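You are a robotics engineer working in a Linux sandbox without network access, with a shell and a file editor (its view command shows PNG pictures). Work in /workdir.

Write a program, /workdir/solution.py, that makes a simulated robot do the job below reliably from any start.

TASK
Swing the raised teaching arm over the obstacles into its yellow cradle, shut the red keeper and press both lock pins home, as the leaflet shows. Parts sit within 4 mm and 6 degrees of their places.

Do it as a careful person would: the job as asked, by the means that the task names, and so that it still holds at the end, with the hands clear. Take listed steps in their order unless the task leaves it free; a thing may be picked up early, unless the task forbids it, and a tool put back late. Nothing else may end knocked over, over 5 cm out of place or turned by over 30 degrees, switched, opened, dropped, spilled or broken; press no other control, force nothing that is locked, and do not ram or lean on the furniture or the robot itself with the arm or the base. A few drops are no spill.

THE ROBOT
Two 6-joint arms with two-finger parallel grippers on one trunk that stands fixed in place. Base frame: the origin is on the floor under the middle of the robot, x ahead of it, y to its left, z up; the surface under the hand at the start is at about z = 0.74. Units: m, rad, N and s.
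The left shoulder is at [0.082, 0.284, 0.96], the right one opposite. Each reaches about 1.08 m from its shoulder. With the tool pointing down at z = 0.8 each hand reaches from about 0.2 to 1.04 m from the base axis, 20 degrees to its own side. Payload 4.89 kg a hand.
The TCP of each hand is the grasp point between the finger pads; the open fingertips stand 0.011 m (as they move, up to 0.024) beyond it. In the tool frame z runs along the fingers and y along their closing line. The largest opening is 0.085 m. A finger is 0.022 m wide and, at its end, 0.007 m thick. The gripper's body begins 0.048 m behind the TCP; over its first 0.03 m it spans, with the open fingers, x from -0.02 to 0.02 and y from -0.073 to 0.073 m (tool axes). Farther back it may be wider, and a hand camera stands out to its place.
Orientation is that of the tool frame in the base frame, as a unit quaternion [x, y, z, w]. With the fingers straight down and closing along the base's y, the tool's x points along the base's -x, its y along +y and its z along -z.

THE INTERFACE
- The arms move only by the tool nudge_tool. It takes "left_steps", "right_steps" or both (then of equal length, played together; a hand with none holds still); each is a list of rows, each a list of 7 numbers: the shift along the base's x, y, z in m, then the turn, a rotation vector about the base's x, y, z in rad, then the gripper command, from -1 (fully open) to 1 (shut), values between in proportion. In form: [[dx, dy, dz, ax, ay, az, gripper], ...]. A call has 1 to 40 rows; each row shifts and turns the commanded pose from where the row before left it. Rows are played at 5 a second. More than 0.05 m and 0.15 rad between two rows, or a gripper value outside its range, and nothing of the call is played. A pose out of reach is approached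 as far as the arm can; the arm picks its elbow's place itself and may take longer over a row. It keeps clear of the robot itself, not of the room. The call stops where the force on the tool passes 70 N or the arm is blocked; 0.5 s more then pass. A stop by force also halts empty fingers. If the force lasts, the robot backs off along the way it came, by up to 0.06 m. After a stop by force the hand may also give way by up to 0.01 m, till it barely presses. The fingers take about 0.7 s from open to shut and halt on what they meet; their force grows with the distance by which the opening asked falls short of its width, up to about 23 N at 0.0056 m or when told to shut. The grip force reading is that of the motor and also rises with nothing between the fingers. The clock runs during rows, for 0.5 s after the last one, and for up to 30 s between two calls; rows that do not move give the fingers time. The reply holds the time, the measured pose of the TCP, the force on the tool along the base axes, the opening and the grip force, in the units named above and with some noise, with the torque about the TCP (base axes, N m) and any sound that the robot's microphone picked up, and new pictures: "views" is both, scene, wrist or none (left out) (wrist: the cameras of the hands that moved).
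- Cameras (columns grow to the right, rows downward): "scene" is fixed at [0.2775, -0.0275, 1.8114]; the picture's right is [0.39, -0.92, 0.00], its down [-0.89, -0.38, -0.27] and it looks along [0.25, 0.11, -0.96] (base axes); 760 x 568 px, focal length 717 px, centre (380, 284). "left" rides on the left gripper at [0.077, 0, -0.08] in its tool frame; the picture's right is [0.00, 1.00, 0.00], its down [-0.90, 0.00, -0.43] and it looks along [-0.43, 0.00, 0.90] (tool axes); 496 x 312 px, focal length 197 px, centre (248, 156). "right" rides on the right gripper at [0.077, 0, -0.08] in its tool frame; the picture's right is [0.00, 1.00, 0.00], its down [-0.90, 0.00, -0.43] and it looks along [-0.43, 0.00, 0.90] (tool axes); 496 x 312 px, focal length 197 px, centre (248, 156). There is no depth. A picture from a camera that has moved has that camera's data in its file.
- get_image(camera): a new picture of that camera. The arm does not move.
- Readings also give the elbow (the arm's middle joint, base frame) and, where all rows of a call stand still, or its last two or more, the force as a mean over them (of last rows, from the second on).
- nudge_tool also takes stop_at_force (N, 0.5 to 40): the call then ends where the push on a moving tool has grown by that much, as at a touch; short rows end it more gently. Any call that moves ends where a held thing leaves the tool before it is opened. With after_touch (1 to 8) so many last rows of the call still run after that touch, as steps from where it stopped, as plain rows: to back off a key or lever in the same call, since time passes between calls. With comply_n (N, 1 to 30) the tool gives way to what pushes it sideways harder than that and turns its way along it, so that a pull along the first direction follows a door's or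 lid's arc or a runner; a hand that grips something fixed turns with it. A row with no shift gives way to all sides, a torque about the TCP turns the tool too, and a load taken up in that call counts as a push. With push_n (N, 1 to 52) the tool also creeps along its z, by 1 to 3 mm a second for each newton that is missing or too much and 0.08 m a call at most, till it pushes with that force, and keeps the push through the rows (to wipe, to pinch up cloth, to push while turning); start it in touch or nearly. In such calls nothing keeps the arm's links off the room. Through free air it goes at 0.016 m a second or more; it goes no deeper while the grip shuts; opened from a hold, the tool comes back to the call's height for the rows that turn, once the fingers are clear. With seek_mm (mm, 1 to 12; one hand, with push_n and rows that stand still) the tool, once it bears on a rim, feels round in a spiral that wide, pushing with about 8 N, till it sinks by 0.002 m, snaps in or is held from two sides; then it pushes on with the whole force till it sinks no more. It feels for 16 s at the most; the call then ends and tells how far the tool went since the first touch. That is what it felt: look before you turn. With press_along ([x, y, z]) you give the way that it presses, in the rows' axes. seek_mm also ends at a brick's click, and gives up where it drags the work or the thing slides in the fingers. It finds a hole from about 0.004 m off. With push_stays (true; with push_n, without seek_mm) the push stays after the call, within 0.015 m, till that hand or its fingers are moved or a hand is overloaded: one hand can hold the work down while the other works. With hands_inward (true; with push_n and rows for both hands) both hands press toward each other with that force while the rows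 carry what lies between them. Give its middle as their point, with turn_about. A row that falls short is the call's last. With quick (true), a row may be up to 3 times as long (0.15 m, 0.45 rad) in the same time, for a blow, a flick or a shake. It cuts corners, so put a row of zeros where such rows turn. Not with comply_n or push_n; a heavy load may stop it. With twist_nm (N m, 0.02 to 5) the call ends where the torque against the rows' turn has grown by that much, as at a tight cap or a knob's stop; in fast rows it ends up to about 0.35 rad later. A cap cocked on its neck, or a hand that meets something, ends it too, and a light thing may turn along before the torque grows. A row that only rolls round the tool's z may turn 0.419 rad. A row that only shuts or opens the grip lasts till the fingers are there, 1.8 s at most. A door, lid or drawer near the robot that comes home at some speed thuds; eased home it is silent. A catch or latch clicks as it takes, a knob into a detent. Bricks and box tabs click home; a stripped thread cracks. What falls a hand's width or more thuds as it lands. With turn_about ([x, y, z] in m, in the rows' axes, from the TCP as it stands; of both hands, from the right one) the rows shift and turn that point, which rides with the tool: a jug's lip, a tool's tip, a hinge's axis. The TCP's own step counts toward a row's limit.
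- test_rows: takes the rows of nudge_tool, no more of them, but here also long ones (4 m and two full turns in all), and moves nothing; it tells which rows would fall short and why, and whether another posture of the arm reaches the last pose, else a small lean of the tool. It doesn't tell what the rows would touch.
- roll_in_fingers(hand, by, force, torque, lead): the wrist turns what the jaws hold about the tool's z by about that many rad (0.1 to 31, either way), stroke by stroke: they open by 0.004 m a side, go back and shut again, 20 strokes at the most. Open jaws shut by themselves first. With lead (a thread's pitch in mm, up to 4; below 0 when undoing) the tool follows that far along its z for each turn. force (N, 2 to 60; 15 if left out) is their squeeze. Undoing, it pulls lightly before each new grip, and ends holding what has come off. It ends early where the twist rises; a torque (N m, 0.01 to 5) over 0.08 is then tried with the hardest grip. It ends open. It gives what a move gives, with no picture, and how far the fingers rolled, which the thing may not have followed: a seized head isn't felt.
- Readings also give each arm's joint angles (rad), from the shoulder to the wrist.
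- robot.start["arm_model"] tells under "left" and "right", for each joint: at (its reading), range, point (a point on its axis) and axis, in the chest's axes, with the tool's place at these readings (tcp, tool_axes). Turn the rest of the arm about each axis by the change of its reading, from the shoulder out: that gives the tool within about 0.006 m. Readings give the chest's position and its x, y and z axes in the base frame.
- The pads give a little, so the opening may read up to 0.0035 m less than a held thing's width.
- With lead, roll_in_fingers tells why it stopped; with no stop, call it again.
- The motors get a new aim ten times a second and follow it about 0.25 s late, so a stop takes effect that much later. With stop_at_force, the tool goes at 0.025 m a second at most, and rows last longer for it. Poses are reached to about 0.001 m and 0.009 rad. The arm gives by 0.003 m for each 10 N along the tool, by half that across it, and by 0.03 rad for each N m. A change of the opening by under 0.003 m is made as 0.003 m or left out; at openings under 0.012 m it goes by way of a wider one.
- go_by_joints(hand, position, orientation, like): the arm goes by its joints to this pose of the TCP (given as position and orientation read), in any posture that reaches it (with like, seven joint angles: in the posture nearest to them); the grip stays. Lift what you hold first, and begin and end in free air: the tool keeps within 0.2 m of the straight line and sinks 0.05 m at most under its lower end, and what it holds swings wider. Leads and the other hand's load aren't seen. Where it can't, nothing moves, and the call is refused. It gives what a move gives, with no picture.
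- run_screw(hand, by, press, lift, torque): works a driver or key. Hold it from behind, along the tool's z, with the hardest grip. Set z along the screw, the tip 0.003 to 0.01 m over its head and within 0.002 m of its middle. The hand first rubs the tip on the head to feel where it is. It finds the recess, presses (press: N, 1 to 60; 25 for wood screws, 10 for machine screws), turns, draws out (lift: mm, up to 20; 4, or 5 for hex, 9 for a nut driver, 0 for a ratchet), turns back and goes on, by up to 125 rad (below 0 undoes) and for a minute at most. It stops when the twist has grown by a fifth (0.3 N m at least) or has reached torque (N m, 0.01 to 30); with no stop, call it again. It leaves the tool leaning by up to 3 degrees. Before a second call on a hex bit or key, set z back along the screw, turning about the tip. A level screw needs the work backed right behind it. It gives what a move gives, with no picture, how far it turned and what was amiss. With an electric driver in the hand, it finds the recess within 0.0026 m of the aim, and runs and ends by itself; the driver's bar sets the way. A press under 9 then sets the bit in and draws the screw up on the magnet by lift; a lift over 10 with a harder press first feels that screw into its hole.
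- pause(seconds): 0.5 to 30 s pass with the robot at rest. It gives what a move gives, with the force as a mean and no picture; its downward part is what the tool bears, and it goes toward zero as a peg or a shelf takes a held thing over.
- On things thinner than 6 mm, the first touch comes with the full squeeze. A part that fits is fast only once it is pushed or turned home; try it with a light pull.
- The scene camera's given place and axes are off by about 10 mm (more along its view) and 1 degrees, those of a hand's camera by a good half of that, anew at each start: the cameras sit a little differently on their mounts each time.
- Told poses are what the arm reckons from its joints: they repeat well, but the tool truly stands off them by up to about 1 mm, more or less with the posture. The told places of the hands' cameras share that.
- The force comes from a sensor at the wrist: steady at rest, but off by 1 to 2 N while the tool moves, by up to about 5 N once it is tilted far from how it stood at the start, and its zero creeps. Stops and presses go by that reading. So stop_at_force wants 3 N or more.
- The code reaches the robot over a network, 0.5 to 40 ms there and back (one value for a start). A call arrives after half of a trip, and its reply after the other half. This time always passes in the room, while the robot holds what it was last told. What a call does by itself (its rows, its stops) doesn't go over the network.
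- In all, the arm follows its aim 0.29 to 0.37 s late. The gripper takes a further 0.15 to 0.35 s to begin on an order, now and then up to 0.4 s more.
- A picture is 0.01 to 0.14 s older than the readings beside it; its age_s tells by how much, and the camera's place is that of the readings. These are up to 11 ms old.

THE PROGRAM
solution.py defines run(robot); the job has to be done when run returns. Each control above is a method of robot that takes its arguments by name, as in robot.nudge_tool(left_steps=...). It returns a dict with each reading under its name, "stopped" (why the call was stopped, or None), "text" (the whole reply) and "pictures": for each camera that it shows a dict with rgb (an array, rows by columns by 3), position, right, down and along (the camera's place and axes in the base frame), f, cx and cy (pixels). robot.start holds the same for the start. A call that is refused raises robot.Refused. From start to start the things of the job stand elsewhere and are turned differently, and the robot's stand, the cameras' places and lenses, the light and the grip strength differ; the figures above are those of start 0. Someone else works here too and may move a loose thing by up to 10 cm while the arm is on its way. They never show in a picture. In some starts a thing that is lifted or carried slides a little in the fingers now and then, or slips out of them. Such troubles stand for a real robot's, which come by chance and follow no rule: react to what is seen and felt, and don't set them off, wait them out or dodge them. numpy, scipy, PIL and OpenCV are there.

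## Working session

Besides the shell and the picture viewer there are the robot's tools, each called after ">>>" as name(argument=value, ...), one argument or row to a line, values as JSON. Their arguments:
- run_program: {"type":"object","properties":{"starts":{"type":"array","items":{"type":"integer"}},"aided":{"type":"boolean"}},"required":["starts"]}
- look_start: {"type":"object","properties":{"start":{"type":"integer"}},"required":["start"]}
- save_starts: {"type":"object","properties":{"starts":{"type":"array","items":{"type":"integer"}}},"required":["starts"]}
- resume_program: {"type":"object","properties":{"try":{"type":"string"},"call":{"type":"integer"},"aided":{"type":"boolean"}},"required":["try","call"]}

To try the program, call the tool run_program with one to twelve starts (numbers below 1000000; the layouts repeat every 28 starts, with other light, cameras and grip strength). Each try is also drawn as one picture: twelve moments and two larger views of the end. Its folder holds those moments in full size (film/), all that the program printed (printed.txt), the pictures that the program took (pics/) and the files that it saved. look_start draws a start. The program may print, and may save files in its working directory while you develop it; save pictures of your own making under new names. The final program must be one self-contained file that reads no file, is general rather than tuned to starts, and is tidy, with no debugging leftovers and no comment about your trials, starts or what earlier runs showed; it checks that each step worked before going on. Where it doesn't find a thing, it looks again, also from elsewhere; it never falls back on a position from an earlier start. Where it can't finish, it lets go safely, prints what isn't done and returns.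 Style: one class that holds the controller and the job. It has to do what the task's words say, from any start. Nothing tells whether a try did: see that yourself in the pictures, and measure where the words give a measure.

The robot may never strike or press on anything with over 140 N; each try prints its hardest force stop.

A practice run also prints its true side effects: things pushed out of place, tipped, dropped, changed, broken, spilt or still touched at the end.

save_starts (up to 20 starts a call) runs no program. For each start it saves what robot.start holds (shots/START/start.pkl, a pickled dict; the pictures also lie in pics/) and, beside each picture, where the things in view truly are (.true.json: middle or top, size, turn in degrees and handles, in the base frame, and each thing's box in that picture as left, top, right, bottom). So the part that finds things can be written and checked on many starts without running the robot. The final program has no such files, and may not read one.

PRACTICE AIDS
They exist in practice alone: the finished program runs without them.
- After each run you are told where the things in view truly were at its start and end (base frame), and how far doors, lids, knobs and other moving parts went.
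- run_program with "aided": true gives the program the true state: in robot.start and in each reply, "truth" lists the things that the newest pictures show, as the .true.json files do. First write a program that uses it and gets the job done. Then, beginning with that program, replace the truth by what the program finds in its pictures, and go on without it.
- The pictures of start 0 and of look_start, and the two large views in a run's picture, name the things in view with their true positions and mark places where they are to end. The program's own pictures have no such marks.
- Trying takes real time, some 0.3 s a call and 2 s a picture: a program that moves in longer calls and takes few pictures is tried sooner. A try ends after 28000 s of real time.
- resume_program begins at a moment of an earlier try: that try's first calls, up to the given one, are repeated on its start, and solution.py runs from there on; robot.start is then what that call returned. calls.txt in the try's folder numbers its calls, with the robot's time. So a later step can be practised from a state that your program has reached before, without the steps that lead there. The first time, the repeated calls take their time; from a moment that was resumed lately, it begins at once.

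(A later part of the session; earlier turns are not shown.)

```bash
        return abs(self.joints[TURNTABLE]) < 1.5

    def lower(self):
        """Straighten the wrist, then the elbow, then lower the shoulder: one of them in each call."""
        crooked = [joint for joint, within in ((WRIST, 2.0), (ELBOW, 2.5)) if abs(self.joints[joint]) > within]
        if self.joints[SHOULDER] < 8 and (crooked or abs(self.joints[TURNTABLE]) > 0.5):
            self.drive(SHOULDER, RAISED[SHOULDER])
        elif crooked:
            joint = crooked[0]
            self.drive(joint, -1.2 * np.sign(self.joints[WRIST]) if joint == WRIST else 0.0)
        else:
            self.drive(SHOULDER, -0.15 - 0.64 * self.joints[ELBOW] - 0.25 * self.joints[WRIST])
        seat, link = (place(self.frames(angles)["hand"], HANDLES[WRIST][1]) for angles in (np.zeros(5), self.joints))
        return link[2] - seat[2] < 0.0017 and norm(link - seat) < 0.0035 and abs(self.joints[:KEEPER]).max() < 4

    def shut_keeper(self):
        self.drive(KEEPER, -2.5)
        return abs(self.joints[KEEPER]) < 1.0

    # ------------------------------------------------------------ the pins

    def hole(self, name, depth):
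        """The pose of a pin whose tip is so deep in a hole."""
        return shift(*place(self.plate[self.hand], HOLES[name])) @ shift(z=PIN_TIP - depth)

    def plan_put(self, hand, held, pin, scene, yaws=range(0, 360, 15)):
        """The best tool pose for leaving a held pin at a pose, turned about the vertical at will."""
        poses = [pose_of(pin[:3, 3], turn("z", yaw) @ pin) @ inv(held) for yaw in yaws]
        choice = self.choose([(self.effort(hand, pose), (pose,)) for pose in poses],
                             lambda pose: self.room(hand, self.way_in(pose) + [shift(z=0.04) @ pose], PIN_GAP, scene),
                             0.002, 0.006)
        return choice and choice[0]

    def plan_pick(self, pin, scene, hole=None, least=0.0025):
        """The best hand and grasp (in the pin's frame), such that the pin can then go into the hole."""
        @lru_cache(maxsize=None)
        def fits_hole(hand, index):
            return hole is None or self.plan_put(hand, PIN_HOLDS[index][1], self.hole(hole, 0.012), scene) is not None

        def room(hand, grasp, index):
            if not fits_hole(hand, index) or self.room(hand, [pin @ grasp], PIN_GAP, scene) < least:
                return -1.0
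            return self.room(hand, self.way_in(pin @ grasp), PIN_GAP, scene)

        options = []
        spins = range(0, 360, 15 if abs(pin[2, 2]) > 0.9 else 180)
        for hand, spin, (index, (cost, held)) in product(SIDES, spins, enumerate(PIN_HOLDS)):
            grasp = turn("z", spin) @ inv(held)
            askew = np.degrees(np.arccos(-held[2, 2])) / 45 if hole else 0
            if cost == 0 or pin[2, 3] - self.table() < 0.03:
                options.append((cost + askew + self.effort(hand, pin @ grasp) + 0.3 * (hand != self.hand),
                                (hand, grasp, index)))
        choice = self.choose(options, room, least, 0.009)
        return choice and choice[:2]

    def inspect(self, name, hands):
        """Look closely at a loose pin. False if it isn't where it was thought to be."""
        target = self.things[name].pose[:3, 3]
        views = self.look_at(target, hands)
        heads = self.spot_pin_heads(views)
        del self.things[name]
        heads = [head for head in heads
                 if all(norm(head - self.things[other].pose[:3, 3]) > 0.015 for other in self.loose_pins())]
        head = min(heads, key=lambda head: norm(head - target), default=None)
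        if head is not None and norm(head - target) > 0.03:
            self.put_pin(name, shift(*head))
            return False
        if head is None or not self.identify_pin(name, head, views):
            self.things.pop(name, None)
            self.phantoms.append(target)
            return False
        return True

    def pick(self, name, hole=None):
        """Take up a loose pin, if it can be done in a way that suits the hole. False if it has moved."""
        def plan():
            pin, scene = self.things[name].pose, self.scene(without=[name])
            return self.plan_pick(pin, scene, hole) or self.plan_pick(pin, scene)

        if not self.inspect(name, (plan() or (self.hand,))[:1]):
            return False
        if (choice := plan()) is None:
            raise InterruptedError("no hand can get at the pin")
        hand, grasp = choice
        pin = self.things[name].pose
        self.use(hand)
        self.set_gap(PIN_GAP)
        self.travel(pin @ grasp @ shift(z=-0.036))
        level = np.abs(pin[2, :3]) < 0.7
        quality, pin = self.fit_pin(name, pin, [self.look()], np.r_[0.002 * level, 0, 0])
        if quality < 0.5:
            return False
        self.glide(pin @ grasp)
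        self.set_gap(0.0)
        if not self.grips(2 * PIN_RADIUS):
            self.let_go(PIN_GAP)
            return False
        self.last_seen = self.things.pop(name).pose[:3, 3]
        self.held = pose_of(place(inv(self.tool()), pin[:3, 3]) * (1, 0, 1), inv(grasp))
        lifted = shift(z=0.012) @ self.tool()
        self.follow([lifted, lifted @ shift(z=-0.03)], pace=0.008)
        return True

    def check_held(self):
        """See how the pin sits in the fingers now, and where the fixture is from here."""
        view = self.look()
        quality, pose = self.fit_pin("held", view.tool @ self.held, [view], (0.0002, 0.0005, 0.0002, 1, 0.5), (3, 2))
        if quality < 0.85:
            quality, pose = self.fit_pin("held", view.tool @ self.held, [view], (0.002, 0.0005, 0.004, 1, 6), (12, 6, 3, 2))
            local = inv(view.tool) @ pose
            self.held = pose_of(local[:3, 3] * (1, 0, 1), turn("y", np.degrees(np.arctan2(local[0, 2], local[2, 2]))))
        self.fit_fixture([view], 0.0005, links=("plate", "turntable", "keeper"), reaches=(3, 2))
        del self.things["held"]

    def put_aside(self):
        """Leave the held pin on a free part of the table, standing if it is held so that it can."""
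        standing = self.held[2, 2] < -0.45
        rest = shift(z=PIN_TIP) if standing else shift(z=PIN_RADIUS) @ turn("y", 90 * np.sign(self.held[0, 2]))
        scene, plate = self.scene(), self.plate[self.hand]
        crowd = scene + self.scene(np.zeros(5), self.things)
        spots = []
        for x, y in product(np.arange(-0.12, 0.07, 0.03), np.arange(-0.39, 0.28, 0.03)):
            spot = place(plate, (x, y, 0))
            space = self.distance(np.array([(*spot[:2], spot[2] + z, 0) for z in (0.005, 0.06, 0.12, 0.18)]), crowd, 0.1)
            efforts = [min(self.effort(hand, shift(*spot) @ shift(z=0.12) @ DOWN), 3) for hand in SIDES]
            if space > 0.04 and np.hypot(x, y) > 0.12:
                spots.append((sum(efforts) + 4 * norm(spot - self.tool()[:3, 3]) - 30 * space, tuple(spot)))
        plans = (self.plan_put(self.hand, self.held, shift(*spot) @ rest @ turn("z", spin), scene)
                 for _, spot in sorted(spots) for spin in (0, 180))
        pose = next((pose for pose in plans if pose is not None), None)
        if pose is None:
            raise RuntimeError("there is no free place for the pin")
        self.last_seen = pose[:3, 3]
        self.travel(shift(z=0.03) @ pose)
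        self.follow([shift(z=0.01) @ pose], pace=0.005, stop_at_force=4)
        self.follow([shift(z=-0.005) @ pose], pace=0.0006, stop_at_force=3)
        self.follow([shift(z=0.0005) @ self.tool()])
        name = min({"loose pin 0", "loose pin 1"} - set(self.things))
        self.put_pin(name, self.tool() @ self.held)
        self.let_go(PIN_GAP)

    def depth_in(self, hole):
        return (self.hole(hole, 0) - self.tool() @ self.held)[2, 3]

    def insert(self, hole):
        """Set the held pin into a hole, feeling for it where the tip lands on the rim."""
        pose = self.plan_put(self.hand, self.held, self.hole(hole, 0.012), self.scene())
        if pose is None:
            self.put_aside()
            return False
        upright = pose @ self.held
        self.last_seen = pose[:3, 3]

        def tool_at(depth, along=0.0, across=0.0):
            return pose_of(self.hole(hole, depth)[:3, 3], upright) @ shift(along, across) @ inv(self.held)

        self.travel(tool_at(-0.022))
        self.check_held()
        trials = [(0, 0)] + [(0.0015 * i, 0.0015 * j) for i, j in
                             sorted(product(range(-4, 5), (-1, 0, 1)), key=lambda ij: np.hypot(ij[0], 2.2 * ij[1]))][1:]
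        for offset in trials:
            self.glide(tool_at(-0.005, *offset))
            self.follow([tool_at(0.018, *offset)], pace=0.001, stop_at_force=4)
            if self.depth_in(hole) > 0.0065:
                self.put_pin(hole + " pin", self.hole(hole, self.depth_in(hole)))
                self.let_go(PIN_GAP)
                return True
            self.follow([shift(z=0.007) @ self.tool()], pace=0.003)
        self.follow([shift(z=0.02) @ self.tool()], pace=0.01)
        self.put_aside()
        return False

    def press(self, hole):
        """Press a pin home with the shut fingers; its height under them tells whether it is."""
        name, scene = hole + " pin", self.scene(without=[hole + " pin"])
        under_tips = shift(z=FINGERTIP + PIN_TOP) @ DOWN
        pose = self.plan_put(self.hand, under_tips, self.hole(hole, PIN_SHANK), scene)
        if pose is None:
            raise RuntimeError("there is no room to press the pin")
        self.travel(shift(z=0.035) @ pose)
        self.set_gap(0.0)
        self.follow([shift(z=0.018) @ pose], pace=0.005, stop_at_force=10)
        self.follow([shift(z=-0.012) @ pose], pace=0.001, stop_at_force=26)
        proud = self.tool()[2, 3] - pose[2, 3]
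        self.follow([shift(z=0.03) @ pose], pace=0.01)
        self.set_gap(PIN_GAP)
        self.put_pin(name, self.hole(hole, PIN_SHANK - max(proud, 0)))
        return abs(proud) < 0.002

    def lock(self, hole):
        """Fetch a pin, set it into the hole and press it home: as far as this call gets."""
        name = hole + " pin"
        if name not in self.things:
            if not self.loose_pins():
                self.search_pins(self.last_seen)
            if not self.loose_pins():
                raise RuntimeError("no lock pin is to be seen")
            holes = np.array([self.hole(other, 0)[:3, 3] for other in HOLES])
            its_side = self.hole(hole, 0)[:3, 3] - holes.mean(0)
            pin = max(self.loose_pins(), key=lambda pin: self.things[pin].pose[:3, 3] @ its_side)
            self.last_seen = self.things[pin].pose[:3, 3]
            if not (self.pick(pin, hole) and self.insert(hole)):
                return False
        felt_home = self.press(hole)
        home = self.hole(hole, PIN_SHANK)
        views = self.look_at(place(home, (0, 0, 0.025)), [self.hand], 0.06)
        quality, seen = self.fit_pin(name, self.things[name].pose, views, (0.001, 0.001, 0.003, 0, 0))
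        if quality < 0.4 and not felt_home:
            del self.things[name]
        return felt_home and norm(seen[:3, 3] - home[:3, 3]) < 0.003

    # ------------------------------------------------------------ the job

    def recover(self):
        """Get the working hand empty and into free air."""
        if self.held is not None and self.readings[self.hand + "_finger_gap"] > 0.004:
            self.follow([shift(z=0.02) @ self.tool()], pace=0.01)
            self.put_aside()
        else:
            dropped = self.held is not None
            self.let_go(min(max(self.readings[self.hand + "_finger_gap"] + 0.014 * (self.gap[self.hand] == 0), PIN_GAP), OPEN))
            if dropped:
                self.last_seen = self.tool()[:3, 3]

    def carry_out(self, step, tries):
        for _ in range(tries):
            try:
                if step():
                    return
            except (InterruptedError, self.robot.Refused) as trouble:
                print(f"Trying again, as {trouble}.")
                self.recover()
        raise RuntimeError(f"it didn't work in {tries} tries")

    def run(self):
        steps = [("finding the teaching arm", self.survey, 2),
                 ("swinging it over the cradle", self.swing, 12),
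                 ("lowering it into the cradle", self.lower, 12),
                 ("shutting the keeper", self.shut_keeper, 3),
                 ("locking the turntable", lambda: self.lock("turntable"), 12),
                 ("locking the keeper", lambda: self.lock("keeper"), 12)]
        try:
            while steps:
                self.carry_out(*steps[0][1:])
                steps.pop(0)
            self.stand_aside()
            print("The teaching arm is parked and locked.")
        except (RuntimeError, InterruptedError, self.robot.Refused) as trouble:
            print(f"Giving up, as {trouble}. Not done: {', '.join(name for name, _, _ in steps)}.")


def run(robot):
    ParkTeachingArm(robot).run()
E
cat > w/dev.py <<'E'


# ================= development logging (not part of the final program)
import time, pickle, traceback
np.set_printoptions(precision=1, suppress=True, linewidth=250)
def _r(a, n=1): return np.round(np.asarray(a, float), n).tolist()
class _Robot:
    def __init__(s, r):
        s.r, s.start, s.Refused, s.n, s.T = r, r.start, r.Refused, 0, r.start.get('truth') or []
        s.J = None; s.pics = 0
    def __getattr__(s, k):
        def f(**a):
            o = getattr(s.r, k)(**a); s.n += 1
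            if o.get('truth'): s.T = o['truth']
            if k == 'get_image': s.pics += 1
            if k == 'nudge_tool':
                h = s.J.hand; R = Rotation.from_quat(o[h + '_orientation']).as_matrix(); tool = pose_of(o[h + '_position'], R); at = attitude(tool)
                P = s.J.plate[h][:3, 3] if s.J.plate else np.zeros(3)
                d = {t['name'].split()[-1]: t['now'] for t in s.T if 'now' in t}
                pins = [(_r(place(inv(tool), t['centre']) * 1000, 0), t['tilt']) for t in s.T if t['name'] == 'lock pin' and norm(t['centre'] - at[:3]) < 0.07]
                print(f"   #{s.n} {o['clock']:.0f}s {h[0]}", _r((at[:3] - P) * 1000), 'lean', _r(np.degrees(at[3:5]), 0), 'yaw', _r(at[6], 0), 'F', o[h + '_ft_force'], 'gap', _r(o[h + '_finger_gap'] * 1000), (o['stopped'] or '')[:70],
                      *([[d.get(k) for k in ('turntable', 'link', 'forearm', 'hand', 'bar')]] if d else []), *pins, *[l[:100] for l in o['text'].split('\n') if l.startswith('heard')])
            return o
        return f
def _wrap(name, show):
    f = getattr(ParkTeachingArm, name)
    def g(s, *a, **k):
        if show is None: print('>>', name, *[x for x in a if isinstance(x, (str, int, float))]); return f(s, *a, **k)
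        t = time.process_time(); o = f(s, *a, **k); m = show(s, a, k, o)
        if m is not None: print(' *', name, m, f'({time.process_time() - t:.1f}s)')
        return o
    setattr(ParkTeachingArm, name, g)
def _rel(s, p): return _r((np.asarray(p) - s.plate[s.hand][:3, 3]) * 1000)
def _tp(s): return [(_rel(s, t['centre']), t['tilt']) for t in s.robot.T if t['name'] == 'lock pin']
for _n in 'survey swing lower shut_keeper lock drive pick inspect insert press put_aside search_pins recover measure'.split(): _wrap(_n, None)
_wrap('fit_fixture', lambda s, a, k, o: f"q{o:.2f} {k.get('links','')} P{_r(s.plate[s.hand][:3, 3] * 1000)} yaw{np.degrees(s.plate[s.hand][1, 0]):.2f} j{_r(s.joints, 2)}")
_wrap('fit_pin', lambda s, a, k, o: f"{a[0]} q{o[0]:.2f} {_rel(s, o[1][:3, 3])} axis{_r(o[1][:3, 2], 2)} moved{_r((inv(a[1]) @ o[1])[:3, 3] * 1000)}")
_wrap('shank_shows', lambda s, a, k, o: f"{_r(a[1][:3, 2], 2)} {o:.2f}")
_wrap('spot_pin_heads', lambda s, a, k, o: f"{[_rel(s, h) for h in o]} true {_tp(s)}")
_wrap('spot_bystanders', lambda s, a, k, o: f"{[(n, _r(_rel(s, t.pose[:3, 3])[:2], 0)) for n, t in s.things.items()]}")
_wrap('plan_pick', lambda s, a, k, o: f"{o and (o[0], _r(attitude(a[0] @ o[1])[3:], 2))}")
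_wrap('depth_in', lambda s, a, k, o: f"{o * 1000:.1f}")
_views = []
_mv = ParkTeachingArm.make_view
def _make_view(s, picture, hand):
    _views.append(dict(n=s.robot.n, picture=picture, hand=hand, readings={k: v for k, v in s.readings.items() if k != 'pictures'}, truth=s.robot.T, plate=dict(s.plate), mount=dict(s.mount), joints=s.joints.copy(), held=s.held,
                       things={n: SimpleNamespace(**vars(t)) for n, t in s.things.items()}))
    print('   view', len(_views) - 1, '#', s.robot.n)
    return _mv(s, picture, hand)
ParkTeachingArm.make_view = _make_view
def run(robot):
    r = _Robot(robot); J = r.J = ParkTeachingArm(r); t = time.process_time()
    try: J.run()
    except Exception: print(traceback.format_exc())
    pickle.dump(_views, open('views.pkl', 'wb'))
    print('\n' * 3 + ' ' * 1500 + f'calls {r.n} pics {r.pics} cpu {time.process_time() - t:.0f}')
E
cat > w/mk.sh <<'E'
#!/bin/bash
cd /workdir; if [ "$1" = final ]; then cat src/[a-y]_*.py > solution.py; else cat src/[a-y]_*.py w/dev.py $1 > solution.py; fi; python -c "import solution"
E
chmod +x w/mk.sh; sed -i 's/        self.skew = {hand/        self.last_seen = None   # where to begin to look for a lost pin\n        self.skew = {hand/' src/b_see.py; w/mk.sh
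cat > w/t4.py <<'E'
exec(open('w/off.py').read())
print(len(gripper_cloud(30)),len(PIN_CLOUD))
for s in map(int,sys.argv[1:]):
    J,V,P,T,off=load(s); J.plate,J.mount,J.joints=pickle.load(open(f'w/cal{s}.pkl','rb'))
    vs=V['left'][:8]+V['right'][:9]; J.spot_leaflet(vs); J.spot_bystanders(vs); J.note_pins(vs)
    f=lambda o,p:o and (o[0],attitude(p@o[1])[3:])
    for n in J.loose_pins():
        p=J.things[n].pose; t=time.time()
        print(s,n,(p[:3,3]-P)*1000,J.in_the_way(n,J.course(0,0)),f(J.plan_pick(p,J.scene(without=[n])),p),f(J.plan_pick(p,J.scene(np.zeros(5),[n]),least=.005),p),[f(J.plan_pick(p,J.scene(np.zeros(5),[n]),h),p) for h in HOLES],round(time.time()-t,1))
    for j in (0,3,2,1,4):
        t=time.time(); c=J.course(j,0); h,g,n=J.plan_drive(j,c); print('  ',j,h,n,len(c),attitude(J.frames()[HANDLES[j][0]]@g)[3:],round(time.time()-t,1)); J.joints=c[-1]
E
python w/t4.py 1 12 17 20
```

```text
1090 156
1 loose pin 0 [ 95.64 -39.87  33.66] None ('right', array([ 0.07, -0.25,  0.  , 15.  ])) ('left', array([ -0.79,   0.  ,   0.  , -90.  ])) [('right', array([  0.25,   0.07,   0.  , -75.  ])), ('right', array([  0.25,   0.07,   0.  , -75.  ]))] 1.2
1 loose pin 1 [ -4.6  364.04  33.75] None ('left', array([ 0.,  0.,  0., -0.])) ('left', array([ 0.,  0.,  0., -0.])) [('left', array([ 0.,  0.,  0., -0.])), ('left', array([ 0.  , -0.26,  0.  , -0.  ]))] 0.4
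   0 left 41 41 [  0.32   0.12   0.   -70.08] 0.1
   3 right 21 21 [ 0.28  0.    0.   90.02] 0.1
   2 right 21 21 [-0.34 -0.   -0.   90.02] 0.1
   1 right 21 21 [ 0.14  0.    0.   90.02] 0.1
   4 right 23 23 [ 0.  -0.   0.  89.9] 0.1
12 loose pin 0 [ -62.21 -397.43   31.94] None ('right', array([ 0.,  0.,  0., -0.])) ('right', array([ 0.,  0.,  0., -0.])) [('right', array([ 0.,  0.,  0., -0.])), ('right', array([ 0.,  0.,  0., -0.]))] 0.4
12 loose pin 1 [11.81 66.17 37.13] 9 None ('left', array([  0.,   0.,   0., -75.])) [('left', array([  0.,   0.,   0., -75.])), ('left', array([  0.,   0.,   0., -75.]))] 0.9
   0 left 40 40 [  0.03   0.01   0.   -69.92] 0.1
   3 left 21 21 [ -0.05  -0.    -0.   -89.95] 0.1
   2 left 21 21 [ -0.35  -0.    -0.   -89.95] 0.1
   1 left 21 21 [  0.14   0.     0.   -89.95] 0.1
   4 left 23 23 [ 0.    0.    0.   90.12] 0.1
17 loose pin 0 [ -39.38 -126.06   34.89] None ('left', array([  0.,   0.,   0., -45.])) ('right', array([ -0.39,  -0.68,  -0.  , 150.  ])) [('right', array([ -0.39,  -0.68,  -0.  , 150.  ])), ('right', array([ -0.39,  -0.68,  -0.  , 150.  ]))] 3.4
17 loose pin 1 [49.4  45.74 27.94] 1 ('left', array([-0.51,  0.14,  0.  , 75.  ])) ('left', array([-0.,  0.,  0., 15.])) [('left', array([-0.,  0.,  0., 15.])), ('left', array([-0.,  0.,  0., 15.]))] 2.2
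   0 left 41 41 [  0.03   0.01   0.   -70.07] 0.1
   3 left 21 21 [ -0.02  -0.    -0.   -89.98] 0.1
   2 left 21 21 [ -0.34  -0.    -0.   -89.98] 0.1
   1 left 21 21 [  0.15   0.     0.   -89.98] 0.1
   4 left 23 23 [ 0.   -0.    0.   89.85] 0.1
20 loose pin 0 [ -35.68 -373.48   34.05] None ('left', array([  0.,   0.,   0., -45.])) ('left', array([  0.,   0.,   0., -45.])) [('left', array([  0.,   0.,   0., -45.])), ('left', array([  0.,   0.,   0., -45.]))] 0.3
20 loose pin 1 [-19.06 110.63  35.26] None ('left', array([ 0.  ,  1.05,  0.  , -0.  ])) ('left', array([ 0.,  0.,  0., -0.])) [('left', array([ 0.,  0.,  0., -0.])), ('left', array([ 0.,  0.,  0., -0.]))] 0.5
   0 left 41 41 [  0.03   0.01   0.   -70.02] 0.1
   3 left 21 21 [  0.27   0.     0.   -89.89] 0.1
   2 left 21 21 [ -0.35  -0.    -0.   -89.89] 0.1
   1 left 21 21 [  0.14   0.     0.   -89.89] 0.1
   4 left 23 23 [ 0.    0.    0.   90.09] 0.1
```

>>> run_program(
  starts=[0],
  aided=true,
)

```text
start 0: the program ran to its end; ended at 416 s after 245 calls; force stops 0; side effects: none; picture: runs/009_start0/film.png
truly, at the start (base frame, m): lock pin middle [0.699, 0.518, 0.763], turned 125.0 degrees; lock pin middle [0.622, -0.283, 0.763], turned 75.0 degrees; teaching arm hand middle [0.589, 0.332, 0.909], turned to -42.0 degrees (shut 0.0, open -42.0); teaching arm forearm middle [0.626, 0.23, 0.906], turned to 28.0 degrees (shut 0.0, open 28.0); keeper bar middle [0.706, -0.12, 0.832], turned to 90.0 degrees (shut 0.0, open 90.0); pin holder middle [0.69, -0.31, 0.753], turned -90.0 degrees; teaching arm upper link middle [0.657, 0.145, 0.869], turned to 16.0 degrees (shut 0.0, open 16.0); pin holder middle [0.69, 0.41, 0.753], turned -90.0 degrees; wooden pillar middle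 [0.5, 0.24, 0.782], turned -110.0 degrees; green cylinder middle [0.5, 0.0, 0.775], turned -90.0 degrees; teaching arm turntable middle [0.674, 0.111, 0.786], turned to -160.0 degrees (shut 0.0, open -160.0); marker cone middle [0.49, 0.12, 0.792], turned -78.0 degrees
truly, at the end (base frame, m): lock pin middle [0.614, 0.11, 0.777], turned 96.0 degrees; lock pin middle [0.648, -0.118, 0.833], turned 90.0 degrees; wooden pillar middle [0.5, 0.24, 0.782], turned -110.0 degrees
truly, parts that move: teaching arm hand turns from 0 (shut) to -42 (open) degrees: -42 at the start, -42.5 to 0.4 on the way, 0.2 at the end; teaching arm forearm turns from 0 (shut) to 28 (open) degrees: 28 at the start, -1.2 to 28 on the way, -1.1 at the end; keeper bar turns from 0 (shut) to 90 (open) degrees: 90 at the start, -0 to 91.5 on the way, 0.2 at the end; teaching arm upper link turns from 0 (shut) to 16 (open) degrees: 16 at the start, 0.6 to 16.2 on the way, 0.6 at the end; teaching arm turntable turns from 0 (shut) to -160 (open) degrees: -160 at the start, -160 to 0.4 on the way, 0.3 at the end
)
   #236 402s r [-20.7, -229.7, 140.0] lean [-0.0, -0.0] yaw 15.0 F [1.2, -1.8, 1.0] gap 0.0 stopped in row 31 (right hand): the force on the tool changed by as mu [0.3, 0.6, -1.1, 0.2, 0.2] ([1.0, 2.0, 47.0], 1) heard: snap
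   #237 403s r [-23.8, -227.3, 170.7] lean [0.0, -0.0] yaw 15.0 F [-0.3, 0.4, -0.8] gap 0.0  [0.3, 0.6, -1.1, 0.2, 0.2]
   #238 405s r [-23.8, -227.3, 170.7] lean [0.0, -0.0] yaw 15.0 F [0.0, 0.0, -0.9] gap 30.1  [0.3, 0.6, -1.1, 0.2, 0.2]
   #239 407s r [-33.3, -159.6, 188.8] lean [0.0, 0.0] yaw 30.0 F [0.5, -0.5, -0.8] gap 30.1  [0.3, 0.6, -1.1, 0.2, 0.2]
   view 36 # 241
   #242 411s r [32.4, -272.5, 189.0] lean [-0.0, 0.0] yaw 30.0 F [0.4, 0.1, -2.0] gap 30.1  [0.3, 0.6, -1.1, 0.2, 0.2]
   view 37 # 244
 * fit_pin keeper pin q0.97 [-22.4, -228.7, 104.2] axis[0.0, 0.0, 1.0] moved[-0.2, -0.1, 0.1] (0.0s)
   #245 416s r [-269.8, -579.4, 359.9] lean [0.0, -0.0] yaw 0.0 F [0.2, 0.3, -1.2] gap 30.1 
The teaching arm is parked and locked.



                                                                                                                                                                                                                                                                                                                                                                                                                                                                                                                                                                                                                                                                                                                                                                                                                                                                                                                                                                                                                                                                                                                                                                                                                                                                                                                                                                                                                                                                                                                                                            calls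 245 pics 38 cpu 11
```

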